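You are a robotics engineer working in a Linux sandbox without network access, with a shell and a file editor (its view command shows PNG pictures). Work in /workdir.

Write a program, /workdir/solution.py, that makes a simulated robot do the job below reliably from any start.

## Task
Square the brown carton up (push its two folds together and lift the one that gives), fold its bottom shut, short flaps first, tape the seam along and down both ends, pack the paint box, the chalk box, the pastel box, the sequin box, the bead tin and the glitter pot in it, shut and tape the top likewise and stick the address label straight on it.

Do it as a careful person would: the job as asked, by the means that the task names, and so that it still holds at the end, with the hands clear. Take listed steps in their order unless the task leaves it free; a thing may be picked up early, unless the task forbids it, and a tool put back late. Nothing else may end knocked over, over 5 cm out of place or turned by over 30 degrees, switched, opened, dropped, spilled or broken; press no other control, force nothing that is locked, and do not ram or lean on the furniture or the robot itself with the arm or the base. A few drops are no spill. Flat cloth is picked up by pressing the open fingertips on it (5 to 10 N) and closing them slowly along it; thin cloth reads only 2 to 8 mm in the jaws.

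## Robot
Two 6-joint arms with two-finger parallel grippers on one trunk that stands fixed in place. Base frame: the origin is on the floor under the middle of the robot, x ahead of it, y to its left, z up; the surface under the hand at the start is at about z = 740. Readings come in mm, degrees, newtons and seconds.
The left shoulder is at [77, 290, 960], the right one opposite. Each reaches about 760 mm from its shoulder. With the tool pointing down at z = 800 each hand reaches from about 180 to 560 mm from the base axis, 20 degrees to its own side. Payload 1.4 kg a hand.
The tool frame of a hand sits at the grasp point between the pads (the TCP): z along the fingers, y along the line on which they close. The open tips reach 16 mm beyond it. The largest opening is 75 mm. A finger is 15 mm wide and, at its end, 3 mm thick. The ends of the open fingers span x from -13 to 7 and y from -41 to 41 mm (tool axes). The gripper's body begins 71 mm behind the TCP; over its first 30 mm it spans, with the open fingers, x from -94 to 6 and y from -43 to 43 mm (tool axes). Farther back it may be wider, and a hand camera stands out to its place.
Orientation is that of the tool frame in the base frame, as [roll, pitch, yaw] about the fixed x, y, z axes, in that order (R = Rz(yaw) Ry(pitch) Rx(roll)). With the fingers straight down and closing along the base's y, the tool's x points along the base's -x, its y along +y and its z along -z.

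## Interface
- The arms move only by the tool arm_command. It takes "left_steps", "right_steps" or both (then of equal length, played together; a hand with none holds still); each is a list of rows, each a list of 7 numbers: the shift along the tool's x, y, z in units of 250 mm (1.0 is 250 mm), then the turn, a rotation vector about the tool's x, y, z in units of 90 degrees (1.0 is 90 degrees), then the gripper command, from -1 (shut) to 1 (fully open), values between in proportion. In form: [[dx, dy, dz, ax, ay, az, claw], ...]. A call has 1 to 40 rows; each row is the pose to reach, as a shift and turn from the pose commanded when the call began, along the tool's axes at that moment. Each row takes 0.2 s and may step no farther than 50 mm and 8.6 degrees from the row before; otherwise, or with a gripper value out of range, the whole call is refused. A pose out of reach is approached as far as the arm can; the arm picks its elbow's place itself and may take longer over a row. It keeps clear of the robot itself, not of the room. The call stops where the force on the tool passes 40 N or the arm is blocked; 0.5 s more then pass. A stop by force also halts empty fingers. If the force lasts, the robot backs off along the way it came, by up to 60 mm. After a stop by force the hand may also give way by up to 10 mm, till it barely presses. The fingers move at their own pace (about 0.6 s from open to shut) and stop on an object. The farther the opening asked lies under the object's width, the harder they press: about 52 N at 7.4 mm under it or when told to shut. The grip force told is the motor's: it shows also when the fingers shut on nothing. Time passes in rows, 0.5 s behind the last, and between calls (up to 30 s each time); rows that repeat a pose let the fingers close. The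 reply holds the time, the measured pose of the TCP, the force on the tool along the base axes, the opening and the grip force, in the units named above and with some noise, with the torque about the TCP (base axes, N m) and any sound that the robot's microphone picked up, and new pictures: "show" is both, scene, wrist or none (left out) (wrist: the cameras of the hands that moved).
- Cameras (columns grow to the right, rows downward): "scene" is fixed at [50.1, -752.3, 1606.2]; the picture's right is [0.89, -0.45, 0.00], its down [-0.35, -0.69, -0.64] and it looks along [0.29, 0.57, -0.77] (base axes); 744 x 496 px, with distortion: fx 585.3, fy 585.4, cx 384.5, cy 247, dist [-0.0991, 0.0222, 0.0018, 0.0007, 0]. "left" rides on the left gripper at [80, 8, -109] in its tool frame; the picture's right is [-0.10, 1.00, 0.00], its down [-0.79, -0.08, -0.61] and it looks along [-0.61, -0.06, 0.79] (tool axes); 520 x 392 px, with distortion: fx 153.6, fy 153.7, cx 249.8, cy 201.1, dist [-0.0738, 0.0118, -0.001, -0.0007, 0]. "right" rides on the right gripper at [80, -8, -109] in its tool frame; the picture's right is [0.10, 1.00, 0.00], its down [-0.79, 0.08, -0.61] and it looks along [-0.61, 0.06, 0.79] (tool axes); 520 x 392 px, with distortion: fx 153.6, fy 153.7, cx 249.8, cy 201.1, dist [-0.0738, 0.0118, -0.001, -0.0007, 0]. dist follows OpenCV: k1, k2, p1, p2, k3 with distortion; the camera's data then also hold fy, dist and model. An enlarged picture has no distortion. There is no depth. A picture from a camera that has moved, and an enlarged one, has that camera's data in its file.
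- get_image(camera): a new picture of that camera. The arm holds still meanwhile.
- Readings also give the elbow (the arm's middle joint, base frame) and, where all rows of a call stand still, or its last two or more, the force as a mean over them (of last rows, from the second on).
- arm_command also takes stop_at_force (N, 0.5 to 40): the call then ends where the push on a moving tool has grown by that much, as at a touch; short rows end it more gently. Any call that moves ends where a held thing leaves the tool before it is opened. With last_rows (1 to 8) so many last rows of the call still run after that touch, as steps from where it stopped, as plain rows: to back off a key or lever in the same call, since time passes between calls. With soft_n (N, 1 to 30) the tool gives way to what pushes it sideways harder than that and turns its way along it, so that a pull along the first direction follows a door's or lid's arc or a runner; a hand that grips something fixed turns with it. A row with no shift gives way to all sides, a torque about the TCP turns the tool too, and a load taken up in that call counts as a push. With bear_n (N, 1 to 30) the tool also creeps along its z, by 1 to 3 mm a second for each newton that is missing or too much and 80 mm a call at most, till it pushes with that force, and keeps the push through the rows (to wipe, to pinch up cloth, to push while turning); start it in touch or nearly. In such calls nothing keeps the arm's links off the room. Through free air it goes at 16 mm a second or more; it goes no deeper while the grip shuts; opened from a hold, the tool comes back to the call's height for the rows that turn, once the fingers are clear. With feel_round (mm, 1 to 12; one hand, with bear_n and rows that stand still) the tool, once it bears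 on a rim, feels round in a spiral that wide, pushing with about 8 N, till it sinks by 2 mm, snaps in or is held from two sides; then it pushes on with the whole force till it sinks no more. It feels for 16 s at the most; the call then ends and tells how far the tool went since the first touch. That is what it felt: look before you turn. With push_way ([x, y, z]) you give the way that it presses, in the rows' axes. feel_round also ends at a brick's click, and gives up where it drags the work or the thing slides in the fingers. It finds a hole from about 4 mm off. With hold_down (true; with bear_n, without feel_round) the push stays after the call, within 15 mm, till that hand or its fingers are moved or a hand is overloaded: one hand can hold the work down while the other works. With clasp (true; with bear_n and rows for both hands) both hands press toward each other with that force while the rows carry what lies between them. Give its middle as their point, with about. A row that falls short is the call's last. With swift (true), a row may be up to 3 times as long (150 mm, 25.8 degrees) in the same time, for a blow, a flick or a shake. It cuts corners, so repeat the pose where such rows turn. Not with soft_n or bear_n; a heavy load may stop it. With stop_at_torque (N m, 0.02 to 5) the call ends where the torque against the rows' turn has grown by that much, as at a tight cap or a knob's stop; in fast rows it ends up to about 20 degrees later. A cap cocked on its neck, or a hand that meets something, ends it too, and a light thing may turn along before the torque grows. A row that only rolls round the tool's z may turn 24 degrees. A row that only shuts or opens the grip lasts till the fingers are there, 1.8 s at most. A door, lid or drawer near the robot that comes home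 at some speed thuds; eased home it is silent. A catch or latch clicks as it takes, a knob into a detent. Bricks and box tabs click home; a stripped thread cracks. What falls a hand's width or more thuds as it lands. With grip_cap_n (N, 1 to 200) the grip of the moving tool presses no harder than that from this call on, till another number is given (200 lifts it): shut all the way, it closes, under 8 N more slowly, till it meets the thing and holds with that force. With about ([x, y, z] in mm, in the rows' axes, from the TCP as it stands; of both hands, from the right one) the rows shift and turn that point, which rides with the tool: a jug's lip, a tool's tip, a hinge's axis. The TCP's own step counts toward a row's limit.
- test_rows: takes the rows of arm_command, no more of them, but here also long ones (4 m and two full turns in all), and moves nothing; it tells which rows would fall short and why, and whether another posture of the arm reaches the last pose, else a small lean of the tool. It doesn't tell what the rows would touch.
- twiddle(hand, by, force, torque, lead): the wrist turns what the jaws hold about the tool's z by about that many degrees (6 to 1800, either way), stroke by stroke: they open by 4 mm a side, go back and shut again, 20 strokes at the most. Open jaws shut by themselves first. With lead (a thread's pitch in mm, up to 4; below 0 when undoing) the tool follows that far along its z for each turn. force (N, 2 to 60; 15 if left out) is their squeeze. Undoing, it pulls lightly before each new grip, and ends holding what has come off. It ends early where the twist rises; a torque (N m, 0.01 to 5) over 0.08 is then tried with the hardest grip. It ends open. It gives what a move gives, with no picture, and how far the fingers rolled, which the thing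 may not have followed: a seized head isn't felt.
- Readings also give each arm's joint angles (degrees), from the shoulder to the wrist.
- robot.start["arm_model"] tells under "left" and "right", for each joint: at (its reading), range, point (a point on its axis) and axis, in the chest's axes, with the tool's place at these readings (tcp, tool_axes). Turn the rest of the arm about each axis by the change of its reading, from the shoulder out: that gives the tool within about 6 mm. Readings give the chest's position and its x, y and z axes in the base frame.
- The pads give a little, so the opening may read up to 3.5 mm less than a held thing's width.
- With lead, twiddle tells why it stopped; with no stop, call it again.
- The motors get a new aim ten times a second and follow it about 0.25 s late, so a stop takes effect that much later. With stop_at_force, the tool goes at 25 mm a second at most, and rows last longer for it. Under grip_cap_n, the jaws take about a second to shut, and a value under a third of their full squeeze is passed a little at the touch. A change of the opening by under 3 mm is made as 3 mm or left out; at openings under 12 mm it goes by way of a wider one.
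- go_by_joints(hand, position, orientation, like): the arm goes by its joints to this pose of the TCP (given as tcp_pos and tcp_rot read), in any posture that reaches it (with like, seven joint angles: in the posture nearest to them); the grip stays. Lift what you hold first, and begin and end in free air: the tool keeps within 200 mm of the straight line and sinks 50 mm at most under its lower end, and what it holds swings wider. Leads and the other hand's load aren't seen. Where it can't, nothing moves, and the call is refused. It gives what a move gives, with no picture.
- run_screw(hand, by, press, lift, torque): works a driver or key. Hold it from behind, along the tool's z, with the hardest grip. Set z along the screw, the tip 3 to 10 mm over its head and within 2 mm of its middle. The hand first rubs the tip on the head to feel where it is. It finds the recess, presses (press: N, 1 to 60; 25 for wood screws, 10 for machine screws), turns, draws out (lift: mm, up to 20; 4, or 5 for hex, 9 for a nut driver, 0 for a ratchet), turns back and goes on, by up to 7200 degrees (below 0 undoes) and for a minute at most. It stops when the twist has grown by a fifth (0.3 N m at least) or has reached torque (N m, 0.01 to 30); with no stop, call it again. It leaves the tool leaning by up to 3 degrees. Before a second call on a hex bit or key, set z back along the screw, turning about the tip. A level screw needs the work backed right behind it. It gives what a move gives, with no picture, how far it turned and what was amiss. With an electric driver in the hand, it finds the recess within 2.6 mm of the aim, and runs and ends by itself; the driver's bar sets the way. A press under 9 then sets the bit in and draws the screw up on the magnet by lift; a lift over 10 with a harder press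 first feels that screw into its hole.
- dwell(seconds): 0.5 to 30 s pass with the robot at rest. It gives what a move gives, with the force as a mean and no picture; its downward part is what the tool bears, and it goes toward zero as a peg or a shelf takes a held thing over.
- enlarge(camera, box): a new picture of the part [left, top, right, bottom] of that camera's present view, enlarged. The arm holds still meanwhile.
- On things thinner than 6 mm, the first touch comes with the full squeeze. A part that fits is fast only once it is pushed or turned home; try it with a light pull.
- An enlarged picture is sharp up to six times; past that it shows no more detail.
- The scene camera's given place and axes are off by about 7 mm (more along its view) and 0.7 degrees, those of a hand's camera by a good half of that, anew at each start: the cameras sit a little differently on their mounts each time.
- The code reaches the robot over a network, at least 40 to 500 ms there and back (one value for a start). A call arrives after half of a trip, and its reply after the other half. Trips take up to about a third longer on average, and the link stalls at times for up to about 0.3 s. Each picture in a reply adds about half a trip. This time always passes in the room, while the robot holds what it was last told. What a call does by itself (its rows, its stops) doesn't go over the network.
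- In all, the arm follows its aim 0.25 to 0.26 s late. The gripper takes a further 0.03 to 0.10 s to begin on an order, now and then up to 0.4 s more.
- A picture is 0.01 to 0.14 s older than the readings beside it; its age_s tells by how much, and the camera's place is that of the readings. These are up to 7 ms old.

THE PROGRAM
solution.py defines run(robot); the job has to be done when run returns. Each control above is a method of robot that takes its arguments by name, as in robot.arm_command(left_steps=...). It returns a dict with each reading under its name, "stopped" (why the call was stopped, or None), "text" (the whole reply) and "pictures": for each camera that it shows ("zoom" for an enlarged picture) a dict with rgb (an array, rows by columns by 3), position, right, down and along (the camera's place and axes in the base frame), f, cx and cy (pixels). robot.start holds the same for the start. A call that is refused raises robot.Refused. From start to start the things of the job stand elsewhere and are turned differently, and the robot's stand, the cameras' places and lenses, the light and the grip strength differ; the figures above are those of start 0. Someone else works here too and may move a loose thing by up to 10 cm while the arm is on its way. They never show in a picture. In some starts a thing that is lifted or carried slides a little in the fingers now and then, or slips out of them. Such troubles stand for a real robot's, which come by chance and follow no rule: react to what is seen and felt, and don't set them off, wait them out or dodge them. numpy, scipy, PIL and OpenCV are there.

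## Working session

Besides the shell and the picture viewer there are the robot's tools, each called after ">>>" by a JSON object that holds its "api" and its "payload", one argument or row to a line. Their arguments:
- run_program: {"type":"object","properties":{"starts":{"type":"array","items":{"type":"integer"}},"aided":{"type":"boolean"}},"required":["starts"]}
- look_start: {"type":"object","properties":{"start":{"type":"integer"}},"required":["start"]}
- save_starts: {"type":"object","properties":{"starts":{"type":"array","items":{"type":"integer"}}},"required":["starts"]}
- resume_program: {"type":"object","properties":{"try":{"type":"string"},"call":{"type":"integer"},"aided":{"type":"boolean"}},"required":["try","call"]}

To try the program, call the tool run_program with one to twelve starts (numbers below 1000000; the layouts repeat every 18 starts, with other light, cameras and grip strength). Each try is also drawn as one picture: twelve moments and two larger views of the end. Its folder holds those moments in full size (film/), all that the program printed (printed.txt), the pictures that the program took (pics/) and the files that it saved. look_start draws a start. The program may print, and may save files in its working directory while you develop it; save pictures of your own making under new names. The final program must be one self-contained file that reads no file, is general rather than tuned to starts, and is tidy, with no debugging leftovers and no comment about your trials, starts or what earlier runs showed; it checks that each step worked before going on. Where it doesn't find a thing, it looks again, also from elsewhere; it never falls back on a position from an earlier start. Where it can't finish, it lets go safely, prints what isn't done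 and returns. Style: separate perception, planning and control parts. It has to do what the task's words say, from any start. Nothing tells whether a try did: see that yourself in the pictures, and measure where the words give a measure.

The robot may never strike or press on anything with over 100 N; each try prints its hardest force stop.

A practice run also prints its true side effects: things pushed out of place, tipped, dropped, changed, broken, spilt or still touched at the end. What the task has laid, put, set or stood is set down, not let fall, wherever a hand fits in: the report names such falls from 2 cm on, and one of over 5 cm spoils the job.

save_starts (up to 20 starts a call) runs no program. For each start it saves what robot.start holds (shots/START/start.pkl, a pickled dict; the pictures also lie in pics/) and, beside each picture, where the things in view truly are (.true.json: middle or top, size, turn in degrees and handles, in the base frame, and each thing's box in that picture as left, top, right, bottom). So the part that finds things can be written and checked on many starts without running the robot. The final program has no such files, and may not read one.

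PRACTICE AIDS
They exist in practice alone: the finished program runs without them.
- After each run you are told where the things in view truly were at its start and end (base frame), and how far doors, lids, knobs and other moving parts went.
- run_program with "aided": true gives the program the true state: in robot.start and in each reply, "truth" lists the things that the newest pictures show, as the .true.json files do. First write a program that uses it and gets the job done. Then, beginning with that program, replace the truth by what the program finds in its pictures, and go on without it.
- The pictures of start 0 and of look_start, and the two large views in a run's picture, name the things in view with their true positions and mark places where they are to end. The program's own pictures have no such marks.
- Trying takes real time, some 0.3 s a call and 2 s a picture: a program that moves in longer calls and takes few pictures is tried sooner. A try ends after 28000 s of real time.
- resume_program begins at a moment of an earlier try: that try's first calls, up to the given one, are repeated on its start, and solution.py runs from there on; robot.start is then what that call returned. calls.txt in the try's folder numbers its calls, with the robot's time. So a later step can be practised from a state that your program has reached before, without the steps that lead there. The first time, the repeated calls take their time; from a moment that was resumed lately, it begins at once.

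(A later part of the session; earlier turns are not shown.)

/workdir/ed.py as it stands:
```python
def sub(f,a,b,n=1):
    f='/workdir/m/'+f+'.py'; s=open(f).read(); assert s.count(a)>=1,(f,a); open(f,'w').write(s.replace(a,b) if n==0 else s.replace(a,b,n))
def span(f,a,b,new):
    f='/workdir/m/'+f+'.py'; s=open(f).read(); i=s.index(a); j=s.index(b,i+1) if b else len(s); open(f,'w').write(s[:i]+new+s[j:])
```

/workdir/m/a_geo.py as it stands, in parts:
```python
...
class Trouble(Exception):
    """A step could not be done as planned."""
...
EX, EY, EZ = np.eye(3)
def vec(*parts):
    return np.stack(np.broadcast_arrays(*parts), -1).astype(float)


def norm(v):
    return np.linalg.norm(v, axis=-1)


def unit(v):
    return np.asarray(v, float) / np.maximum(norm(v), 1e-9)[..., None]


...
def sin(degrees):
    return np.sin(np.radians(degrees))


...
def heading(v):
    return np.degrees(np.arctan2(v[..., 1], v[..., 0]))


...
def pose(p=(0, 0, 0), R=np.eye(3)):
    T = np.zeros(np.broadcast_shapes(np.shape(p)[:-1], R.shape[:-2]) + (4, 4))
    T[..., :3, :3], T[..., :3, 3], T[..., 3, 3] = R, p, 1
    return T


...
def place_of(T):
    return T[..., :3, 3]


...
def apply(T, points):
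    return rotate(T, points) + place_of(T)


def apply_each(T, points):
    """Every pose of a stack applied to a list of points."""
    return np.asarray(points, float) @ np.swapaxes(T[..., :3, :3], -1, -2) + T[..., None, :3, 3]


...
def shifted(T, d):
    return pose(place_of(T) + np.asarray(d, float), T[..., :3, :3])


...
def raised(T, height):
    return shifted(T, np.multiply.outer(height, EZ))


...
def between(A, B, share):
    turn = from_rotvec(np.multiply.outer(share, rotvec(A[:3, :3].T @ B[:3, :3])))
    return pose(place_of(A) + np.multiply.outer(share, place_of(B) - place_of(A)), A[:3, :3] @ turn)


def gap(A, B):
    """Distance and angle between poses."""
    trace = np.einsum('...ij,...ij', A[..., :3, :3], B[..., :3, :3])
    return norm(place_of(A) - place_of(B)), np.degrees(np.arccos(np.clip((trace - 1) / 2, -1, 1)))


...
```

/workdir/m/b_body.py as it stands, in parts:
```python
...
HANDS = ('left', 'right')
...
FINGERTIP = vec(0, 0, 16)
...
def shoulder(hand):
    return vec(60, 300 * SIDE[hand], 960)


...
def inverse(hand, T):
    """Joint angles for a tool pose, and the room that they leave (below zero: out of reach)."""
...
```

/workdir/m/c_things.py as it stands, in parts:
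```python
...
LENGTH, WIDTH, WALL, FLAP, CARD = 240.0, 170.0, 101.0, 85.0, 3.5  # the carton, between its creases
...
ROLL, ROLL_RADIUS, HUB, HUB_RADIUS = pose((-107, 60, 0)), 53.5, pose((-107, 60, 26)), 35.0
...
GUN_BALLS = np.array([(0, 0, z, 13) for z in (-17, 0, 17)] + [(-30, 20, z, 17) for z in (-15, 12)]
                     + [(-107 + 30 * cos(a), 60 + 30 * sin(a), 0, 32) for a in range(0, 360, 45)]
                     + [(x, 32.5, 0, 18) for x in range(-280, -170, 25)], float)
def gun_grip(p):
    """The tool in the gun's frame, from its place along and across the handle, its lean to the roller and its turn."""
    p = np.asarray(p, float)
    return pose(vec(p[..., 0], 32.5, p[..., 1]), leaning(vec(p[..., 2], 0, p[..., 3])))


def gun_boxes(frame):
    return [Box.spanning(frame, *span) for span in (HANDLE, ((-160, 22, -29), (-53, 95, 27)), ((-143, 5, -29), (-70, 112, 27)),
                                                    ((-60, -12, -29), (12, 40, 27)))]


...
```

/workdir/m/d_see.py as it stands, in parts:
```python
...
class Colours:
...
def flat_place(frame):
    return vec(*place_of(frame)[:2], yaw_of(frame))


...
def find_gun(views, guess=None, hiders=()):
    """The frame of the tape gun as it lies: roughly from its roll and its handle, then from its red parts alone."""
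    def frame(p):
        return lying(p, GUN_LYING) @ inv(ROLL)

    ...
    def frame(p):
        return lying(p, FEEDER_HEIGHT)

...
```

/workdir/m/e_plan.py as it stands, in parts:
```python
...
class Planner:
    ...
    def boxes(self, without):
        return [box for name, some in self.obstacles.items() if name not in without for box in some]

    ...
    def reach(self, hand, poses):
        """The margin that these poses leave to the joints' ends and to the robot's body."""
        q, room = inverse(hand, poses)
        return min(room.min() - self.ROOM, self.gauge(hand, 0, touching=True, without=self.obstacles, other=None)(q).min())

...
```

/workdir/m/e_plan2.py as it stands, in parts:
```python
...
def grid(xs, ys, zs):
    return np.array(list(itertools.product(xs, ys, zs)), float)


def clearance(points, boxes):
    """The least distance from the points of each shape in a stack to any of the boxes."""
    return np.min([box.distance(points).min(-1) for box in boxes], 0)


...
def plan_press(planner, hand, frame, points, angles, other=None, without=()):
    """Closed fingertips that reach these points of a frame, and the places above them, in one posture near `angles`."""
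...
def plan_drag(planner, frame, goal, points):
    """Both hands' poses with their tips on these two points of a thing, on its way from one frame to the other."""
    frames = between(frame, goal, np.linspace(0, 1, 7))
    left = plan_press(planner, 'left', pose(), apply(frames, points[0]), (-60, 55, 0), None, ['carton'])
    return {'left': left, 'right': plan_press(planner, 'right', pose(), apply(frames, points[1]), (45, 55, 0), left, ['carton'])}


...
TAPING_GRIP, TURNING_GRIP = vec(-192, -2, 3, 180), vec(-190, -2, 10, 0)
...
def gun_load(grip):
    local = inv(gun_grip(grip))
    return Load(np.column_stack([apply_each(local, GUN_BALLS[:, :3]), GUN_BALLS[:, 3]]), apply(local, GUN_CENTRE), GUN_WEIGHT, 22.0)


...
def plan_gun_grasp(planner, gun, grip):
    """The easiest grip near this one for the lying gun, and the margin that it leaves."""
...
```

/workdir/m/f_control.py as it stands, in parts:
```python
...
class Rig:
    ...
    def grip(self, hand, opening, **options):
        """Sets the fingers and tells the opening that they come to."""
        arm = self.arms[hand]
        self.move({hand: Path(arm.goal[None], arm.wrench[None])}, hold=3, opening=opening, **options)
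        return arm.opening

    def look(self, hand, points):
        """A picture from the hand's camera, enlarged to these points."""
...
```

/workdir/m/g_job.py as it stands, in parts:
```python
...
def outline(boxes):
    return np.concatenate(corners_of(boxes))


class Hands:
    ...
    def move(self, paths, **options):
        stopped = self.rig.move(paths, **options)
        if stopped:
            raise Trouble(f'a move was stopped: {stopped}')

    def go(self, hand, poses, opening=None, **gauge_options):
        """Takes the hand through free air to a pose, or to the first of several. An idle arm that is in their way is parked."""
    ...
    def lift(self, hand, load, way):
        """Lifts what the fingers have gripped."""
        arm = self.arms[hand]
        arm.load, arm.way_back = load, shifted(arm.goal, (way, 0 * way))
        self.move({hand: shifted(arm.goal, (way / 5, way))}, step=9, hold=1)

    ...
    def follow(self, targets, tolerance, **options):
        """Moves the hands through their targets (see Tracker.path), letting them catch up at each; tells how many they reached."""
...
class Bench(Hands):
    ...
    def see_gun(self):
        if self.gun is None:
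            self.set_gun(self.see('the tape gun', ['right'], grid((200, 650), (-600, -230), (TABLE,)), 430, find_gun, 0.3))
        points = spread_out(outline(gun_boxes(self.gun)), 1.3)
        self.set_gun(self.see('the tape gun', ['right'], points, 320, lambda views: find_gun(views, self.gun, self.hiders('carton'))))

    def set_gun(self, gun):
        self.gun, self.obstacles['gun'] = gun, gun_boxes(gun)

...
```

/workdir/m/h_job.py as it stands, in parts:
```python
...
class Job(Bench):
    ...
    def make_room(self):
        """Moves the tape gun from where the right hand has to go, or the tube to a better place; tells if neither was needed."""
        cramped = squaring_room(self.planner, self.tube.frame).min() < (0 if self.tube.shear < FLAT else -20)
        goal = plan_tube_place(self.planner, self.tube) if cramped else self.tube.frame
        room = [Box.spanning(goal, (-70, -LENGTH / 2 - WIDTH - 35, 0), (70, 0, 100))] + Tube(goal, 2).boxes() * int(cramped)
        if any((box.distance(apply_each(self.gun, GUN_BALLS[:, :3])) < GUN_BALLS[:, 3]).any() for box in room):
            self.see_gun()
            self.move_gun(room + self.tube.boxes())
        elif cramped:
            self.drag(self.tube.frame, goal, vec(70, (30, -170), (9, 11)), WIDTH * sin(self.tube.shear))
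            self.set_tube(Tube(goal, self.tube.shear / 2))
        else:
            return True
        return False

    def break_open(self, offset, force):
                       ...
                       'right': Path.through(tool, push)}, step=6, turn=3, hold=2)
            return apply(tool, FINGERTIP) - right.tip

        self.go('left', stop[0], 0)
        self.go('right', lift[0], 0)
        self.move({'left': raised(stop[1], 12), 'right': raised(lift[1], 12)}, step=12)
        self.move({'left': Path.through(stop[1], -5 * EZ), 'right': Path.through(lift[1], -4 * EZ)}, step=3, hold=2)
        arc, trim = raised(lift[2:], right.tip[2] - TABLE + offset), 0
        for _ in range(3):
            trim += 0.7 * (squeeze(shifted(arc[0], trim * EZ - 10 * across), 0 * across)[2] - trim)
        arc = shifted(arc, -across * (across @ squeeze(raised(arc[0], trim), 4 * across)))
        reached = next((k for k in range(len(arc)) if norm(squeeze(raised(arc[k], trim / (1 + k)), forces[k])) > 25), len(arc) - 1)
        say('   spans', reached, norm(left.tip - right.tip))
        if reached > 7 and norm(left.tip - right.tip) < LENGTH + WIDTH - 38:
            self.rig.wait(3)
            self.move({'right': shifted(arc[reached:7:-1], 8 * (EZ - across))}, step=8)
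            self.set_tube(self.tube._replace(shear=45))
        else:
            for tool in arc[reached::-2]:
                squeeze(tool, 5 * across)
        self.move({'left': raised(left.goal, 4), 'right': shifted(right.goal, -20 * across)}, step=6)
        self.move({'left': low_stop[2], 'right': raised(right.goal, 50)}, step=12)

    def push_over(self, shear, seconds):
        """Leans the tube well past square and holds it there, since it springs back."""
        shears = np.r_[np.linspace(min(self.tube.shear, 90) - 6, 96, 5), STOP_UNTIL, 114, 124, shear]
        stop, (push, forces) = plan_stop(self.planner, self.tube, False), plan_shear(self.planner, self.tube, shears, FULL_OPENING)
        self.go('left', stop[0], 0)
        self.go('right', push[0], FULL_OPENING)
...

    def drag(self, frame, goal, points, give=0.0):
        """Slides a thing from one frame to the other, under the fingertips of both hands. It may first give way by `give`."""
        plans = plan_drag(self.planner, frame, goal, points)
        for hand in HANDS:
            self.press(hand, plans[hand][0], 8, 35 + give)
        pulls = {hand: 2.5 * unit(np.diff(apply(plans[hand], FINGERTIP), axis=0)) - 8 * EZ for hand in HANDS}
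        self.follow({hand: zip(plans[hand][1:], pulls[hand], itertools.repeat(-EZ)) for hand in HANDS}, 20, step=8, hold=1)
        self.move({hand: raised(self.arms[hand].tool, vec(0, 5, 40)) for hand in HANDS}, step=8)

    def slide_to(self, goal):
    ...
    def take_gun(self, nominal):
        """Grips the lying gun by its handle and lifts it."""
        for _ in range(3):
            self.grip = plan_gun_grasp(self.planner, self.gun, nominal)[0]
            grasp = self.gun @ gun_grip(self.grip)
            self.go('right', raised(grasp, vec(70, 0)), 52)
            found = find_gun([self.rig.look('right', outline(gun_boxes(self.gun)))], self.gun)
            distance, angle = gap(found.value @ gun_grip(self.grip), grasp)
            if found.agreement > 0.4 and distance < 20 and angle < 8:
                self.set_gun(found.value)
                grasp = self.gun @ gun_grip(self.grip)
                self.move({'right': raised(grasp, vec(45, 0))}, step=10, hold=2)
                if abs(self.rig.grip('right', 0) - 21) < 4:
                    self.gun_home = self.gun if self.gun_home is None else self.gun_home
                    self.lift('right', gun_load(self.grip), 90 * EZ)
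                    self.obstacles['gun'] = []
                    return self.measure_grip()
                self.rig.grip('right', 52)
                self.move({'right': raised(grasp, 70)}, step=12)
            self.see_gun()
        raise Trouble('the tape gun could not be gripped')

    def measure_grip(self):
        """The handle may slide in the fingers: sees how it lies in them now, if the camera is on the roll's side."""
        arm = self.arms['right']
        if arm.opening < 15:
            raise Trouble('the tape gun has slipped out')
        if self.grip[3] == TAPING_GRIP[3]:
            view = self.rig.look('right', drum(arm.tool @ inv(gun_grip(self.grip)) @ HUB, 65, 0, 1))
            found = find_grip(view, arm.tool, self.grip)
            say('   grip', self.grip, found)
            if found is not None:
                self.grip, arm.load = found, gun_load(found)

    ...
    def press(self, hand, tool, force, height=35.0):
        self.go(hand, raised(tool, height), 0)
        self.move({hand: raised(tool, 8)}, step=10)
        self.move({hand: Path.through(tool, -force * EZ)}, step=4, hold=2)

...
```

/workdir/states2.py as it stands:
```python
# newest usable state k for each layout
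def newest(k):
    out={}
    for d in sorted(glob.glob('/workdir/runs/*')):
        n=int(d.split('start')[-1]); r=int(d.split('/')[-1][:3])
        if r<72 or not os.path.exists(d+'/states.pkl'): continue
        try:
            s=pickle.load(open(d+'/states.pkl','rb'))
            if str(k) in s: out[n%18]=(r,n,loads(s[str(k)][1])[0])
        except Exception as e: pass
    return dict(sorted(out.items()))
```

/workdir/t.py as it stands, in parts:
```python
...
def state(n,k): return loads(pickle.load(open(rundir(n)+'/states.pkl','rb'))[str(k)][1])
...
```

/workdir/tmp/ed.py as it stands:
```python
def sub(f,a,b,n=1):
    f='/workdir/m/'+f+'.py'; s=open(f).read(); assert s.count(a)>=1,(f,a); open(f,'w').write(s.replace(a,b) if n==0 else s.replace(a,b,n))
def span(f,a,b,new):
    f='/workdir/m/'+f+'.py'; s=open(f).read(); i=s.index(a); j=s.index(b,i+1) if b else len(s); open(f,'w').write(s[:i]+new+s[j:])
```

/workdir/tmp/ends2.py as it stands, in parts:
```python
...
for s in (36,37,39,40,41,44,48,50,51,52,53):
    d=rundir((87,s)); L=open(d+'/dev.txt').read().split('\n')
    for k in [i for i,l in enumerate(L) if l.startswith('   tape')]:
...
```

```bash
cd /workdir && cat m/e_plan2.py
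```

```text
def blend(knots, marks, places):
    """Knots (stack, knot, value), given at `marks`, interpolated at `places`."""
    return np.einsum('kw,nkc->nwc', [np.interp(places, marks, one) for one in np.eye(len(marks))], knots)


def grid(xs, ys, zs):
    return np.array(list(itertools.product(xs, ys, zs)), float)


def clearance(points, boxes):
    """The least distance from the points of each shape in a stack to any of the boxes."""
    return np.min([box.distance(points).min(-1) for box in boxes], 0)


# ------------------------------------------------------------------------------------------- squaring the carton up
FLAT, AJAR = 6.0, 22.0  # the shears under which the tube counts as flat, and under which it has to be lifted by its fold
FOLD_GIVES, MOST_TRAILING = 26.0, 143.0  # N that open the flat tube; mm by which an arm may trail its command
STOP_UNTIL = 104.0  # the shear up to which the left fold is held


def strongest_push(frames):
    """N with which the right arm can push the fold of a tube at these frames, before it trails its command too far."""
    tools = np.reshape(frames, (-1, 4, 4)) @ tip_at(vec(0, -LENGTH / 2 - WIDTH, 25), leaning(vec(6, 15, 0)))
    q, room = inverse('right', tools)
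    trailing = gap(forward('right', q + joint_give('right', q, Path.through(tools, FOLD_GIVES * frames[..., :3, 1]).wrenches)), tools)[0]
    return np.reshape(FOLD_GIVES * MOST_TRAILING / trailing + np.minimum(room - 6, 0), frames.shape[:-2])


def squaring_room(planner, frames):
    """The margins that a tube at these frames leaves for being squared up: at the robot's trunk, to the left hand and to the right arm."""
    corners = grid((-ON_FLAPS, ON_FLAPS), (-LENGTH / 2 - WIDTH + 10, LENGTH / 2 + WIDTH * 0.72), (0,))
    trunk = apply_each(frames, corners)[..., 0].min(-1) - TRUNK_BOXES[0].corners()[..., 0].max()
    balls = hand_balls(0)
    centres = apply_each(frames @ tip_at(vec(0, LENGTH / 2 + 4, 0), leaning(vec(8, -45, -5))), balls[:, :3])
    hand = np.min([(box.distance(centres) - balls[:, 3]).min(-1) for box in planner.boxes(['gun', 'carton'])], 0)
    return np.array([trunk - 3, 1.5 * (hand + 2), 8 * (strongest_push(frames) - FOLD_GIVES)])


def plan_tube_place(planner, tube):
    """The nearest place where the tube has room to be squared up, and to which it can be slid past the other things."""
    boxes = planner.boxes(['gun', 'carton'])
    here, face = flat_place(tube.frame), grid(np.linspace(-ON_FLAPS, ON_FLAPS, 10), np.linspace(-LENGTH / 2 - WIDTH, LENGTH / 2, 14), (5,))

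    def merit(p):
        halfway, there = (clearance(apply_each(lying(here + share * (p - here)), face), boxes) for share in (0.5, 1))
        rooms = np.minimum([*squaring_room(planner, lying(p)), halfway, there], 24)
        return 2 * rooms.sum(0) + 0.3 * np.minimum(there, 50) - 0.2 * norm((p - here) * (1, 1, 4))

    return lying(search(merit, here, vec(45, 30, 8), 8)[0])


def plan_stop(planner, tube, upright):
    """The left tips over the table next to the left fold, on it, and out of the leaning tube's way.

    The flat tube gives only if `upright` tips meet it between its two layers, so their foremost corner is to be at that height.
    """
    points = vec(0, LENGTH / 2 + 4, 0) + vec(0, (25, 0, 40), (70, 0, 50))

    def cost(poses):
        corners = rotate(inv(tube.frame) @ poses[:, :1], TIP_CORNERS)
        foremost = np.exp(-corners[..., 1])
        return 3 * np.abs((foremost * corners[..., 2]).sum(-1) / foremost.sum(-1) - corners[..., 2].min(-1) - 2.6) * upright

    def build(p):
        return tube.frame @ tip_at(points, leaning(p[:, None]))

    gauge = planner.gauge('left', 0, touching=True, boxes=tube._replace(shear=60 if upright else 90).boxes(), other=None)
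    return planner.solve(gauge, build, (8, -32 if upright else -48, 0), (14, 6 if upright else 4, 18), 'hold the left fold', cost)[1]


def plan_lift(planner, tube, force):
    """The right tips over the table, on it, at the right fold, and then lifting that along its arc: poses, and forces from the fold on.

    The push grows to `force` with the fold just off the table. From there on it presses along the wall and keeps the tube down.
    """
    flat = tube.shear < FLAT
    shears = np.minimum((2 if flat else tube.shear) + vec(0, 7, 7, 7, 7, 13, 22, 32, 44, 58, 72, 86, 100), 102)
    folds = vec(0, -LENGTH / 2 - WIDTH * cos(shears), WIDTH * sin(shears) - (0 if flat else 6))
    points = np.vstack([vec(0, folds[0, 1] + vec(-30, -14), (folds[0, 2] + 55, 0)), folds])
    along = np.minimum(vec(9, 9, 18, force - 4, force, 19, 12, 9, 8, 8, 8, 8, 8), force if flat else 8)
    opening = np.interp(shears, (9, 25, 90), (1, 2.5, 3.5))
    forces = along[:, None] * vec(0, cos(shears), -sin(shears)) + opening[:, None] * vec(0, sin(shears), cos(shears))
    gauge = planner.gauge('right', 0, touching=True, without=['carton'], other=None)
    poses = planner.solve(gauge, lambda p: tube.frame @ tip_at(points, leaning(p[:, None])), (5, 15, 0), (14, 2, 8), 'lift the right fold')[1]
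    return poses, rotate(tube.frame, forces)


def plan_shear(planner, tube, shears, opening):
    """The right tips coming up to the right wall and pushing it through these angles: poses and forces.

    Past square, open fingers lie astride the wall's upper crease and press the tube onto the table, so that it cannot slide.
    """
    shears = np.r_[shears[0], shears[0], shears]
    pitch = np.maximum(shears / 2, 25)
    below = np.clip(opening / 2 / sin(shears / 2), 18, 48)
    points = apply(Tube(tube.frame, shears).short_wall(-1), vec(0, below - WIDTH, -3))
    points += rotate(tube.frame, vec(0, sin(pitch), cos(pitch)) * opening / 2)
    points[:2] += rotate(tube.frame, ((0, -60, 50), (0, -35, 0)))
    down_the_wall = np.interp(shears, (96, STOP_UNTIL, 137), (0, 12, 6))[:, None] * vec(0, cos(shears), -sin(shears))
    forces = rotate(tube.frame, (opening > 0) * (down_the_wall + np.interp(shears, (60, 100), (0, 4))[:, None] * vec(0, sin(shears), cos(shears))))

    def build(p):
        return tip_at(points, tube.frame[:3, :3] @ leaning(vec(8, 90 - pitch, 0) + blend(p.reshape(-1, 2, 3), (40, 140), shears)))

    gauge = planner.gauge('right', opening, touching=True, without=['carton'], other=None)
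    return planner.solve(gauge, build, np.zeros(6), (14, 6, 12, 12, 2, 6), 'push the right wall')[1], forces


# ------------------------------------------------------------------------------------- carrying between both hands
def plan_clasp(planner, hand, frames, rolls, half, spin, carton_at):
    """One hand's poses for carrying the carton between the fingertips, with a way in before and a way out behind.

    `frames` are level, midway between the tips and with y through them; the tips turn about that line by `rolls`.
    They keep their grip only while the fingers are nearly level.
    """
    s, ends = SIDE[hand], np.r_[0, 0, np.arange(len(frames)), -1, -1]
    frames, rolls = frames[ends], np.asarray(rolls, float)[ends]
    away = np.zeros((len(ends), 3))
    away[[0, 1, -2, -1]] = ((0, 50 * s, 60), (0, 25 * s, 0), (0, 25 * s, 0), (0, 50 * s, 60))
    places = np.clip(np.arange(len(ends)) - 2, 0, len(ends) - 5) / (len(ends) - 5)

    def build(p):
        ahead = sin(blend(p[:, 1:, None], np.linspace(0, 1, 4), places)[..., 0])
        fingers = unit(vec(ahead, -s * np.sqrt(1 - ahead ** 2), -0.235))
        swing = np.cross(-s * EY, fingers)
        swing = from_rotvec((unit(swing) * np.degrees(np.arcsin(norm(swing)))[..., None]).reshape(-1, 3)).reshape(*ahead.shape, 3, 3)
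        return frames @ tip_at(s * half * EY + away, swing @ aim(-s * EY, rotate(rot(EY, p[:, :1] + rolls), -EX)))

    gauge = planner.gauge(hand, 0, touching=True, without=['carton'], boxes=carton_at(frames, rolls), other=None)
    return planner.solve(gauge, build, (spin, 12, 12, 12, 12), (25, 13, 13, 13, 13), 'clasp the carton')[1]


# --------------------------------------------------------------------------------------------------- the flaps
def crease_torque(angles):
    """N mm that it takes to fold a flap on."""
    return np.interp(angles, (0, 15, 90, 150), (0, 240, 360, 370))


def plan_fold(planner, hand, carton, k, angles):
    """A hand coming up to flap k and folding it through these angles, and the forces for that."""
    angles = np.r_[angles[0], angles[0], angles]
    radii, side = np.interp(angles, (0, 90, 140), (68, 61, 58)), carton.side(k)
    flaps = carton.flap(k, angles)
    points = apply(flaps, vec(0, 4, radii))
    points[:2] += rotate(side, ((0, 35, 60), (0, 16, 4)))
    inward = heading(-side[:3, 1])
    nominal = vec(0.5 * inward - 35 * SIDE[hand], np.interp(angles, (0, 90, 150), (22, 48, 72)), 0)
    middle = -(WIDTH if k % 2 else LENGTH) / 2
    others_half = Box.spanning(side, (-130, middle - 80, 0), (130, middle + 9, 220))
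    others = [carton.flap_box(j) for j in range(4) if j % 2 != k % 2] + [others_half]

    def build(p):
        return tip_at(points, tool_axes(nominal + blend(p.reshape(-1, 3, 3), (0, 75, 150), angles)))

    gauge = planner.gauge(hand, 0, touching=True, without=['carton'], boxes=carton.wall_boxes() + others + [carton.flap_box(k, angles)], other=None)
    poses = planner.solve(gauge, build, np.zeros(9), (16, 9, 25) * 3, 'fold a flap')[1]
    return poses, -flaps[:, :3, 1] * (crease_torque(angles) / radii)[:, None]


def plan_pinch(planner, hand, moving, k, along, other=None):
    """How a hand pinches the upright long flap k of a moving carton, near this place along the seam.

    Gives the merit of that, and the poses: above the flap, on it along the way, and above it.
    """
    above, options = vec(60, *np.zeros(len(moving.frame) - 2), 60), []
    gauge = planner.gauge(hand, 40, touching=True, without=['carton'], boxes=moving.boxes(), other=other)
    for way in (0, 180):
        def build(p, way=way):
            return raised(moving.flap(k) @ pose(vec(np.clip(p[:, :1], -100, 100), 0, FLAP - 10), leaning(vec(p[:, 1:], 0, way))), above)

        best, margin = planner.choose(gauge, build, (along * (2 - k), 0), (40, 20))
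        options.append((min(margin, 12) - 0.05 * norm(best - (along * (2 - k), 0)), build(best[None])[0]))
    return max(options, key=lambda option: option[0])


def plan_turn(planner, carton, goal):
    """A hand that takes the carton to this frame by a long flap, and its poses."""
    moving = carton._replace(frame=between(carton.frame, goal, np.r_[0, np.linspace(0, 1, 7), 1]))
    options = [(*plan_pinch(planner, hand, moving, k, 0), hand) for hand, k in itertools.product(HANDS, (1, 3))]
    merit, poses, hand = max(options, key=lambda option: option[0])
    if merit < -5:
        raise Trouble('neither arm has room to turn the carton')
    return hand, poses


def plan_unskew(planner, carton, overshoot):
    """Both hands' poses as each holds a long flap and they shear the carton past square and back to it."""
    skews = carton.skew * vec(1, 1, 0.5, 0, 0, 0, 0) - np.sign(carton.skew) * overshoot * vec(0, 0, 0, 0, 1, 0, 0)
    moving, options = carton._replace(frame=np.tile(carton.frame, (len(skews), 1, 1)), skew=skews), []
    for k in (1, 3):
        merit, left = plan_pinch(planner, 'left', moving, k, 70)
        second_merit, right = plan_pinch(planner, 'right', moving, 4 - k, -70, left)
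        options.append((min(merit, second_merit), {'left': left, 'right': right}))
    merit, plans = max(options, key=lambda option: option[0])
    if merit < -8:
        raise Trouble('the arms have no room to square the standing carton')
    return plans


def plan_seam_hold(planner, carton, first):
    """The left hand's open fingers over both long flaps, then pressing them from the angle `first` to flat; with openings and forces."""
    angles = np.r_[first, np.linspace(first, 90, 6)]
    radius = max(70.0, (WIDTH / 2 + 3 - FULL_OPENING / 2) / sin(first))
    radii = np.interp(angles, (first, 90), (radius, 70))
    points = apply(inv(carton.frame) @ carton.flap(3, angles), vec(0, 4, radii))
    openings = np.minimum(2 * points[:, 0], FULL_OPENING)
    points = vec(0, 10, points[:, 2] + 45 * (np.arange(7) == 0))

    def build(p):
        return carton.frame @ tip_at(points, tool_axes(vec(p[:, :1], blend(p[:, 1:, None], (45, 90), angles)[..., 0], 0)))

    gauge = planner.gauge('left', FULL_OPENING, touching=True, without=['carton'], boxes=carton.wall_boxes(), other=None)
    poses = planner.solve(gauge, build, (-88, 50, 60), (3, 6, 6), 'hold the seam')[1]
    return poses, openings, 2 * crease_torque(angles) * 1.1 / radii * sin(angles)


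def plan_press(planner, hand, frame, points, angles, other=None, without=()):
    """Closed fingertips that reach these points of a frame, and the places above them, in one posture near `angles`."""
    points = np.asarray(points, float)
    places = np.concatenate([points + 35 * EZ, points])
    gauge = planner.gauge(hand, 0, touching=True, without=without, other=other)
    poses = planner.solve(gauge, lambda p: frame @ tip_at(places, tool_axes(p[:, None])), angles, (20, 6, 30), 'press on the carton', least=-12)[1]
    return poses[len(points):]


def plan_drag(planner, frame, goal, points):
    """Both hands' poses with their tips on these two points of a thing, on its way from one frame to the other."""
    frames = between(frame, goal, np.linspace(0, 1, 7))
    left = plan_press(planner, 'left', pose(), apply(frames, points[0]), (-60, 55, 0), None, ['carton'])
    return {'left': left, 'right': plan_press(planner, 'right', pose(), apply(frames, points[1]), (45, 55, 0), left, ['carton'])}


# ------------------------------------------------------------------------------------------------------ the tape gun
TAPING_GRIP, TURNING_GRIP = vec(-192, -2, 3, 180), vec(-190, -2, 10, 0)
UPRIGHT, LEANING = 88.0, 40.0  # the handle's slope at the first and at the last end of the seam
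DOWN_THE_ENDS = 48.0


def gun_load(grip):
    local = inv(gun_grip(grip))
    return Load(np.column_stack([apply_each(local, GUN_BALLS[:, :3]), GUN_BALLS[:, 3]]), apply(local, GUN_CENTRE), GUN_WEIGHT, 22.0)


def taping_pose(carton, y, z, slope):
    """The gun's frame with its roller across the seam at y, z from the middle of the carton's top."""
    x = -vec(0, cos(slope), sin(slope))
    return carton.frame @ pose(vec(0, y, carton.top + np.asarray(z, float)), aim(np.broadcast_to(-EX, x.shape), x))


def slope_at(y):
    return np.interp(y, (-76, 95), (UPRIGHT, LEANING))


def taping_yaw(carton, station):
    """How the carton has to stand for the gun to pass between the left arm and the robot's trunk."""
    return 47.0 if carton.middle == ON_FLAPS else float(np.interp(station[0], (390, 425), (32, 39)))


def plan_gun_grasp(planner, gun, grip):
    """The easiest grip near this one for the lying gun, and the margin that it leaves."""
    def build(p):
        return raised(gun @ gun_grip(grip + p * (0, 0, 1, 0))[:, None], vec(70, 0))

    best, margin = planner.choose(planner.gauge('right', 50, touching=True, without=['gun'], other=None), build, (0,), (1.5,), rounds=2)
    return grip + best * vec(0, 0, 1, 0), margin


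def plan_gun_place(planner, gun, keep_clear):
    """A place near this one where the lying gun can be taken with either grip."""
    gauge = planner.gauge('right', 50, touching=True, without=['gun', 'carton'], other=None)
    boxes = keep_clear + planner.boxes(['gun', 'carton'])
    handle, balls = pose((TAPING_GRIP[0], 32.5, 0)), GUN_BALLS[:, :3]
    rightmost = apply_each(gun, balls)[:, 1].min()

    def frames(p):
        return lying(p, GUN_LYING) @ inv(handle)

    def build(p):
        return raised(frames(p)[:, None] @ gun_grip([TAPING_GRIP, TURNING_GRIP] * 2), vec(0, 0, 70, 70))

    def cost(poses):
        points = apply_each(poses[:, 0] @ inv(gun_grip(TAPING_GRIP)), balls)
        free = np.min([(box.distance(points) - GUN_BALLS[:, 3]).min(-1) for box in boxes], 0)
        return np.maximum(25 - free, 0) + 0.5 * np.maximum(rightmost - 70 - points[..., 1].min(-1), 0)

    here = flat_place(gun @ handle)
    return frames(planner.solve(gauge, build, here + (0, 0, 25), (40, 40, 30), 'turn the tape gun', cost, 0)[0])


# ---------------------------------------------------------------------------------------------------- the goods
# The goods go in two piles, to either side of the seam and clear of the short flaps' swing.
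PILES = {1: ('paint box', 'sequin box', 'bead tin'), -1: ('chalk box', 'pastel box', 'glitter pot')}
Pick = namedtuple('Pick', 'here there grip width margin')  # the tool at both ends and in the good's frame; the width it holds


def packed_pose(carton, good, tilt=0.0):
    """Where a good belongs in the carton; tilted inward about its lower edge, it leaves the hand room at the wall."""
    side, names = next((side, names) for side, names in PILES.items() if good.name in names)
    below = names[:names.index(good.name)]
    height = 2 * CARD + sum(other.size[2] for other in GOODS if other.name in below)
    edge = pose(side * good.size[1] / 2 * EY)
    return carton.frame @ level_pose(side * (37 - len(below)), 0, height, 90) @ turned(edge, EX, -side * tilt) @ inv(edge)


def good_load(good, pick):
    length, width, height = good.size
    centres = vec(np.linspace(-1, 1, 3) * (length - width + 20) / 2, 0, height / 2)
    return Load(np.column_stack([apply_each(inv(pick.grip), centres), np.full(3, width / 2 + 2)]), np.zeros(3), 0.6, pick.width)


def plan_pick(planner, good, frame, destination, freely=False):
    """How the left hand takes a good to its destination.

    A box may be taken either way round and a round good from any side; the fingers lean only along the faces that they hold.
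    With `freely` they may lean far, and a little sideways, which tips the good as they shut; and it may land turned.
    """
    length, width, height = good.size
    options = []
    for here, there in itertools.product(range(0, 360, 90 if good.round or (freely and length < 65) else 180), (0, 180)):
        across = length if here % 180 else width
        slide = 0 if good.round or here % 180 else (length - 45) / 3

        def grips(p, here=here, across=across, slide=slide):
            sideways = np.clip(p[..., 4], -12, 12) * freely
            tips = np.maximum(0.3 * height, 3 + (across + 20) / 2 * np.abs(sin(sideways)))
            point = vec(np.clip(p[..., 0], -slide, slide), 0, FINGERTIP[2] + tips)
            return [level_pose(0, 0, 0, here + good.round * p[..., 2])] + [pose(point, leaning(vec(p[..., 1], s, 0))) for s in (sideways, 0)]

        def build(p, there=there, grips=grips):
            turn, taken, held = grips(p)
            start, end = frame @ turn @ taken, turned(destination, EZ, there + p[:, 3]) @ held
            return np.stack([start, backed(start, 70), end, raised(end, 60 if freely else 35)], 1)

        gauge = planner.gauge('left', across + 14, touching=True, without=[good.name, 'packed'], other=None)
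        best, margin = planner.choose(gauge, build, np.zeros(5), (8, 30, 30, 50, 4) if freely else (8, 6, 30, 2, 1), rounds=5)
        (turn, _, held), poses = grips(best), build(best[None])[0]
        options.append(Pick(*poses[[0, 2]], turn @ held, across, min(margin, 3 * planner.reach('left', poses))))
    return max(options, key=lambda pick: min(pick.margin, 6) - 5 * norm(pick.here[:2, 2]))


def plan_way_in(planner, pick, carton):
    """Poses from over the upright flaps down to just over the good's place; high up, the hand has to lean outward."""
    heights = np.linspace(TABLE + carton.middle + ON_FLAPS + 22 - (pick.there @ inv(pick.grip))[2, 3], 30, 7)
    outward = unit(place_of(pick.there)[:2] - shoulder('left')[:2])

    def build(p):
        knots = np.concatenate([np.zeros((len(p), 1, 4)), p.reshape(-1, 2, 4)], 1)
        k = blend(knots, heights[[-1, 3, 0]], heights)
        return pose(place_of(pick.there) + vec(k[..., 0], k[..., 1], heights), rot(EY, -k[..., 2]) @ rot(EX, k[..., 3]) @ pick.there[:3, :3])

    centre = np.r_[0, 0, 6 * outward, 0, 0, 18 * outward]
    return planner.solve(planner.gauge('left', pick.width + 7, other=None), build, centre, (10, 10, 6, 6, 20, 20, 12, 12), 'reach into the carton', least=-10)[1]


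# ---------------------------------------------------------------------------------------------------- the label
LABEL_FROM_SEAM, LABELLING_YAW, LABEL_PINCH = 41.0, -25.0, -53.0
LAYING = vec((-43, -43, -46, -51), (95, 45, 30, 15), (5, 5, 10, 24))  # the tool's x, z and pitch as the label comes down


def label_tool(label, x, z, pitch, roll):
    """The right tool lying on its side, in line with the label."""
    return label @ pose(vec(x, 0, z), tool_axes(vec(0, pitch, roll)))


def label_load(roll):
    centres = vec((-20, 15, 15, 45, 45), (0, 20, -20, 20, -20), (0, -10, -10, -28, -28))
    return Load(np.column_stack([apply_each(inv(label_tool(pose(), LABEL_PINCH, 0, 0, roll)), centres), np.full(5, 22)]), np.zeros(3), 0.01, 0.0)


def labelling_place(station, label):
    """Where the carton leaves the right hand room at the feeder."""
    return level_pose(station[0], max(station[1], label[1, 3] + 300, -60), TABLE, LABELLING_YAW)


def label_place(carton, side=1):
    """Where the label belongs: along the seam, on the far flap. Side -1 is the near flap."""
    return carton.frame @ level_pose(side * LABEL_FROM_SEAM, 0, carton.top, 90)


def plan_label_pinch(planner, label, place):
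    """The right hand's roll, and its poses: before the label's free end, at it, and with the label lifted off."""
    options = []
    for roll in (90, -90):
        def build(p, roll=roll):
            pitch = np.clip(p, 3, 35)
            back = vec(50, 0, 0)
            return label_tool(label, LABEL_PINCH - back * cos(pitch), back * sin(pitch) + vec(0, 0, 70), pitch, roll)

        gauge = planner.gauge('right', 30, touching=True, without=['feeder'], other=None)
        best, margin = planner.choose(gauge, build, (8,), (12,), rounds=3)
        room = inverse('right', label_tool(place, *LAYING.T, roll))[1].min() - planner.ROOM
        options.append((min(margin, room, 6) - 0.1 * best[0], roll, build(best[None])[0]))
    merit, roll, poses = max(options, key=lambda option: option[0])
    if merit < -9:
        raise Trouble('the right arm has no room to take the label')
    return roll, poses


# ------------------------------------------------------------------------------------------------- places to work at
def plan_station(planner, sheet):
    """Where the carton is to stand while it is worked on."""
    places = vec(min(sheet[0, 3] - 148, 425), np.arange(-120, -39, 10), TABLE + 10)
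    goods = [box for good in GOODS for box in planner.obstacles[good.name]]
    free = np.minimum(clearance(places[:, None], goods), 185) + 0.5 * np.minimum(clearance(places[:, None], planner.obstacles['gun']), 300)
    return places[np.argmax(free - 0.1 * np.abs(places[:, 1] + 100)), :2]


def packing_place(station, sheet):
    """The station, or a place nearer to the robot, where the left hand reaches upright into the carton."""
    x, y, _ = shoulder('left')
    return vec(np.clip(x + np.sqrt(485 ** 2 - (y - station[1]) ** 2), sheet[0, 3] - 330, station[0]), station[1])


def plan_aside(planner, carton, point):
    """A free place near the standing carton that is farther from this point."""
    frames = shifted(carton.frame, grid(range(-30, 61, 15), range(-75, 1, 15), (0,)))
    shell = grid((-WIDTH / 2, 0, WIDTH / 2), np.linspace(-LENGTH / 2, LENGTH / 2, 5), (10, 100, 190))
    free = clearance(apply_each(frames, shell), planner.boxes(['carton', 'packed']) + TRUNK_BOXES)
    return frames[np.argmax(5 * np.minimum(free, 25) + norm(place_of(frames) - point))]


def plan_staging(planner, good):
    """A free place near the left arm for a good that lies too far away to be taken upright."""
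    places = np.array([(x, y, TABLE + 10) for x in range(330, 520, 20) for y in range(130, 400, 20)], float)
    free = clearance(places[:, None], planner.boxes([good.name]))
    place = places[np.argmax(np.minimum(free, 110) - 0.1 * norm(places[:, :2] - (430, 270)))]
    return level_pose(*place[:2], TABLE, 0)
```

```bash
cd /workdir && grep -H "left the tool" runs/*/dev.txt | grep "  !" | sed 's/runs\///; s/\/dev.txt//; s/arm_command stopped in//; s/: the held.*//' | while read a b n rest; do f=runs/${a%:}/dev.txt; echo "$a $n $rest | $(grep -B0 "^  mv $((n-1)) \|^  mv $((n-2)) \|^  mv $n " $f | sed 's/err.*o / o/; s/  mv //' | tr '\n' ';' | tr -s ' ')"; done | tail -40
```

```text
063_start4: 385 row 9 (left hand) | 
067_start2: 84 row 6 (right hand) | 
067_start2: 101 row 7 (right hand) | 
067_start2: 118 row 7 (right hand) | 
087_start40: 238 row 9 (right hand) | 236 r [ 409. -500. 754.] o52.1;237 r [ 408. -500. 752.] o21.8;--;238 r [ 414. -498. 815.] o0.0;
087_start40: 490 row 6 (left hand) | 488 l [568. 218. 750.] o72.2;489 l [568. 218. 749.] o49.9;--;490 l [567. 216. 788.] o0.0;
087_start40: 663 row 10 (right hand) | 661 r [ 407. -507. 835.] o21.8;--;663 r [ 514. -454. 941.] o0.0;
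087_start53: 65 row 7 (right hand) | 63 r [ 399. -311. 753.] o51.6;64 r [ 399. -311. 753.] o21.9;--;65 r [ 413. -311. 797.] o0.0;
```

```bash
cd /workdir && ./py - <<'E'
from ed import *
sub('e_plan2','''# ---------------------------------------------------------------------------------------------------- the goods
# The goods go''','''def plan_gun_pull(planner, gun):
    """The right tips on the hub of the lying gun, as they slide it to a free place at which its handle is within reach."""
    shifts = grid(range(-165, 166, 30), range(-75, 196, 30), (0,))
    frames = shifted(gun, shifts)
    room = inverse('right', raised(frames @ gun_grip(TURNING_GRIP), 70))[1]
    free = clearance(apply_each(frames, GUN_BALLS[:, :3]), planner.boxes(['gun']))
    shift = shifts[np.argmax(5 * np.minimum(room, 20) + np.minimum(free, 60) - 0.1 * norm(shifts))]
    points = place_of(gun @ HUB) + 24 * unit(shift) + np.outer(np.linspace(0, 1, 7), shift)
    return plan_press(planner, 'right', pose(), points, (heading(points[0] - shoulder('right')), 65, 0), None, ['gun'])


# ---------------------------------------------------------------------------------------------------- the goods
# The goods go''')
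sub('h_job','''    def drag(self, frame, goal, points, give=0.0):
        """Slides a thing from one frame to the other, under the fingertips of both hands. It may first give way by `give`."""
        plans = plan_drag(self.planner, frame, goal, points)
        for hand in HANDS:
            self.press(hand, plans[hand][0], 8, 35 + give)
        pulls = {hand: 2.5 * unit(np.diff(apply(plans[hand], FINGERTIP), axis=0)) - 8 * EZ for hand in HANDS}
        self.follow({hand: zip(plans[hand][1:], pulls[hand], itertools.repeat(-EZ)) for hand in HANDS}, 20, step=8, hold=1)
        self.move({hand: raised(self.arms[hand].tool, vec(0, 5, 40)) for hand in HANDS}, step=8)
''','''    def drag(self, plans, give=0.0):
        """Slides a thing under the fingertips, which go through these poses. It may first give way by `give`."""
        for hand, poses in plans.items():
            self.press(hand, poses[0], 8, 35 + give)
        pulls = {hand: 2.5 * unit(np.diff(apply(poses, FINGERTIP), axis=0)) - 8 * EZ for hand, poses in plans.items()}
        self.follow({hand: zip(plans[hand][1:], pulls[hand], itertools.repeat(-EZ)) for hand in plans}, 20, step=8, hold=1)
        self.move({hand: raised(self.arms[hand].tool, vec(0, 5, 40)) for hand in plans}, step=8)
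''')
sub('h_job','''self.drag(self.tube.frame, goal, vec(70, (30, -170), (9, 11)), WIDTH * sin(self.tube.shear))''','''self.drag(plan_tube_drag(self.planner, self.tube, goal), WIDTH * sin(self.tube.shear))''')
sub('e_plan2','''def plan_drag(planner, frame, goal, points):
    """Both hands' poses with their tips on these two points of a thing, on its way from one frame to the other."""
    frames = between(frame, goal, np.linspace(0, 1, 7))
    left = plan_press(planner, 'left', pose(), apply(frames, points[0]), (-60, 55, 0), None, ['carton'])
    return {'left': left, 'right': plan_press(planner, 'right', pose(), apply(frames, points[1]), (45, 55, 0), left, ['carton'])}
''','''def plan_tube_drag(planner, tube, goal):
    """Both hands' poses with their tips on the flat tube, on its way to this frame."""
    frames = between(tube.frame, goal, np.linspace(0, 1, 7))
    left = plan_press(planner, 'left', pose(), apply(frames, (70, 30, 9)), (-60, 55, 0), None, ['carton'])
    return {'left': left, 'right': plan_press(planner, 'right', pose(), apply(frames, (70, -170, 11)), (45, 55, 0), left, ['carton'])}
''')
sub('h_job','''        for _ in range(3):
            self.grip = plan_gun_grasp(self.planner, self.gun, nominal)[0]
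            grasp = self.gun @ gun_grip(self.grip)
            self.go('right', raised(grasp, vec(70, 0)), 52)
            found = find_gun([self.rig.look('right', outline(gun_boxes(self.gun)))], self.gun)
            distance, angle = gap(found.value @ gun_grip(self.grip), grasp)
            if found.agreement > 0.4 and distance < 20 and angle < 8:
                self.set_gun(found.value)
                grasp = self.gun @ gun_grip(self.grip)
                self.move({'right': raised(grasp, vec(45, 0))}, step=10, hold=2)
                if abs(self.rig.grip('right', 0) - 21) < 4:
                    self.gun_home = self.gun if self.gun_home is None else self.gun_home
                    self.lift('right', gun_load(self.grip), 90 * EZ)
                    self.obstacles['gun'] = []
                    return self.measure_grip()
                self.rig.grip('right', 52)
                self.move({'right': raised(grasp, 70)}, step=12)
            self.see_gun()
        raise Trouble('the tape gun could not be gripped')
''','''        self.grip = plan_gun_grasp(self.planner, self.gun, nominal)[0]
        grasp = self.gun @ gun_grip(self.grip)
        self.go('right', raised(grasp, vec(70, 0)), 52)
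        found = find_gun([self.rig.look('right', outline(gun_boxes(self.gun)))], self.gun)
        distance, angle = gap(found.value @ gun_grip(self.grip), grasp)
        if found.agreement < 0.4 or distance > 20 or angle > 8:
            return False
        self.set_gun(found.value)
        grasp = self.gun @ gun_grip(self.grip)
        self.move({'right': raised(grasp, vec(45, 0))}, step=10, hold=2)
        if abs(self.rig.grip('right', 0) - 21) > 4:
            self.rig.grip('right', 52)
            self.move({'right': raised(grasp, 70)}, step=12)
            return False
        self.lift('right', gun_load(self.grip), 90 * EZ)
        self.obstacles['gun'] = []
        self.measure_grip()
        return True
''')
E
grep -n "move_gun\|take_gun\|gun_home" m/*.py; sed -n 1,60p m/a_geo.py | grep -n "def vec" -A8
```

```text
m/h_job.py:9:        self.station = self.gun_home = self.grip = None
m/h_job.py:63:            self.move_gun(room + self.tube.boxes())
m/h_job.py:276:    def take_gun(self, nominal):
m/h_job.py:318:    def move_gun(self, keep_clear):
m/h_job.py:321:        self.take_gun(TURNING_GRIP)
m/h_job.py:329:                return self.take_gun(TAPING_GRIP)
m/h_job.py:330:            self.move_gun([block((*self.station - 165, TABLE), (*self.station + 165, 900))])
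m/h_job.py:336:            distance, angle = gap(self.gun @ pose(GUN_CENTRE), self.gun_home @ pose(GUN_CENTRE))
m/h_job.py:339:            self.take_gun(TURNING_GRIP)
m/h_job.py:340:            self.lay_gun(self.gun_home)
25:def vec(*parts):
26-    return np.stack(np.broadcast_arrays(*parts), -1).astype(float)
27-
28-
29-def norm(v):
30-    return np.linalg.norm(v, axis=-1)
31-
32-
33-def unit(v):
```

```bash
cd /workdir && ./py - <<'E'
from ed import *
span('h_job','''        self.grip = plan_gun_grasp(self.planner, self.gun, nominal)[0]
        grasp''','''    def measure_grip(self):''','''        for _ in range(3):
            self.grip = plan_gun_grasp(self.planner, self.gun, nominal)[0]
            grasp = self.gun @ gun_grip(self.grip)
            self.go('right', raised(grasp, vec(70, 0)), 52)
            found = find_gun([self.rig.look('right', outline(gun_boxes(self.gun)))], self.gun)
            distance, angle = gap(found.value @ gun_grip(self.grip), grasp)
            if found.agreement > 0.4 and distance < 20 and angle < 8:
                self.set_gun(found.value)
                grasp = self.gun @ gun_grip(self.grip)
                self.move({'right': raised(grasp, vec(45, 0))}, step=10, hold=2)
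                if abs(self.rig.grip('right', 0) - 21) < 4:
                    self.gun_home = self.gun if self.gun_home is None else self.gun_home
                    self.lift('right', gun_load(self.grip), 90 * EZ)
                    self.obstacles['gun'] = []
                    return self.measure_grip()
                self.rig.grip('right', 52)
                self.move({'right': raised(grasp, 70)}, step=12)
            self.see_gun()
        raise Trouble('the tape gun could not be gripped')

''')
E
sed -n 274,300p m/h_job.py | head -40; ./py - <<'E'
from t import *
exec(open('states2.py').read())
for L,s in sorted(newest(2).items()):
    j=s[0] if isinstance(s,tuple) else s
    print(L, flat_place(j.gun), [round(plan_gun_grasp(j.planner,j.gun,g)[1],1) for g in (TAPING_GRIP,TURNING_GRIP)])
j=state((87,40),'e')[0]
print(flat_place(j.gun), [round(plan_gun_grasp(j.planner,j.gun,g)[1],1) for g in (TAPING_GRIP,TURNING_GRIP)])
p=plan_gun_pull(j.planner,j.gun); print(apply(p,FINGERTIP)[[0,-1]], inverse('right',p)[1])
E
```

```text
    # ------------------------------------------------------------------------------------------------ the tape gun
    def take_gun(self, nominal):
        """Grips the lying gun by its handle and lifts it."""
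        for _ in range(3):
            self.grip = plan_gun_grasp(self.planner, self.gun, nominal)[0]
            grasp = self.gun @ gun_grip(self.grip)
            self.go('right', raised(grasp, vec(70, 0)), 52)
            found = find_gun([self.rig.look('right', outline(gun_boxes(self.gun)))], self.gun)
            distance, angle = gap(found.value @ gun_grip(self.grip), grasp)
            if found.agreement > 0.4 and distance < 20 and angle < 8:
                self.set_gun(found.value)
                grasp = self.gun @ gun_grip(self.grip)
                self.move({'right': raised(grasp, vec(45, 0))}, step=10, hold=2)
                if abs(self.rig.grip('right', 0) - 21) < 4:
                    self.gun_home = self.gun if self.gun_home is None else self.gun_home
                    self.lift('right', gun_load(self.grip), 90 * EZ)
                    self.obstacles['gun'] = []
                    return self.measure_grip()
                self.rig.grip('right', 52)
                self.move({'right': raised(grasp, 70)}, step=12)
            self.see_gun()
        raise Trouble('the tape gun could not be gripped')

    def measure_grip(self):
        """The handle may slide in the fingers: sees how it lies in them now, if the camera is on the roll's side."""
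        arm = self.arms['right']Traceback (most recent call last):
  File "<stdin>", line 5, in <module>
AttributeError: 'int' object has no attribute 'gun'
```

```bash
cd /workdir && cat states2.py; ./py - <<'E'
from t import *
exec(open('states2.py').read())
for L,s in sorted(newest(2).items()):
    j=[x for x in s if hasattr(x,'gun')][0]
    print(L, flat_place(j.gun), [round(plan_gun_grasp(j.planner,j.gun,g)[1],1) for g in (TAPING_GRIP,TURNING_GRIP)])
j=state((87,40),'e')[0]
print(flat_place(j.gun), [round(plan_gun_grasp(j.planner,j.gun,g)[1],1) for g in (TAPING_GRIP,TURNING_GRIP)])
p=plan_gun_pull(j.planner,j.gun); print(apply(p,FINGERTIP)[[0,-1]], inverse('right',p)[1])
E
```

```text
# newest usable state k for each layout
def newest(k):
    out={}
    for d in sorted(glob.glob('/workdir/runs/*')):
        n=int(d.split('start')[-1]); r=int(d.split('/')[-1][:3])
        if r<72 or not os.path.exists(d+'/states.pkl'): continue
        try:
            s=pickle.load(open(d+'/states.pkl','rb'))
            if str(k) in s: out[n%18]=(r,n,loads(s[str(k)][1])[0])
        except Exception as e: pass
    return dict(sorted(out.items()))
0 [ 500.8 -521.3   14.3] [0.5, 31.3]
1 [ 543.7 -443.7   22.1] [-3.0, 31.3]
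2 [ 584.4 -455.1    3.2] [-36.5, 31.3]
3 [ 578.1 -396.5    9.2] [-35.7, 31.3]
4 [ 592.3 -454.5   24.6] [-3.4, 31.3]
5 [ 533.1 -371.5   -2.2] [-60.9, 31.3]
6 [ 547.  -278.7   22.4] [-33.7, 31.3]
7 [ 658.3 -414.5   10. ] [-36.3, 31.3]
8 [ 642.9 -333.5   21.6] [-29.0, 31.3]
9 [ 540.8 -473.1   10.5] [-16.5, 31.3]
10 [ 542.  -423.3   10.8] [-24.4, 31.3]
11 [ 493.7 -374.    11.3] [-28.3, 1.8]
12 [ 587.9 -342.    14.4] [-37.3, 31.3]
13 [ 487.4 -450.3   12.4] [-9.2, 24.7]
14 [ 493.9 -525.3   10.9] [-2.3, 31.3]
15 [ 591.  -388.4   11.3] [-34.2, 31.3]
16 [ 631.8 -462.5   -4.7] [-52.2, 31.3]
17 [ 583.7 -280.2   18.8] [-41.2, 31.3]
[ 587.7 -383.8   94.4] [-43.1, -26.3]
[[ 528.4 -472.3  795. ]
 [ 483.4 -337.3  795. ]] [35.6 38.2 40.6 42.6 44.4 46.  47.3]
```

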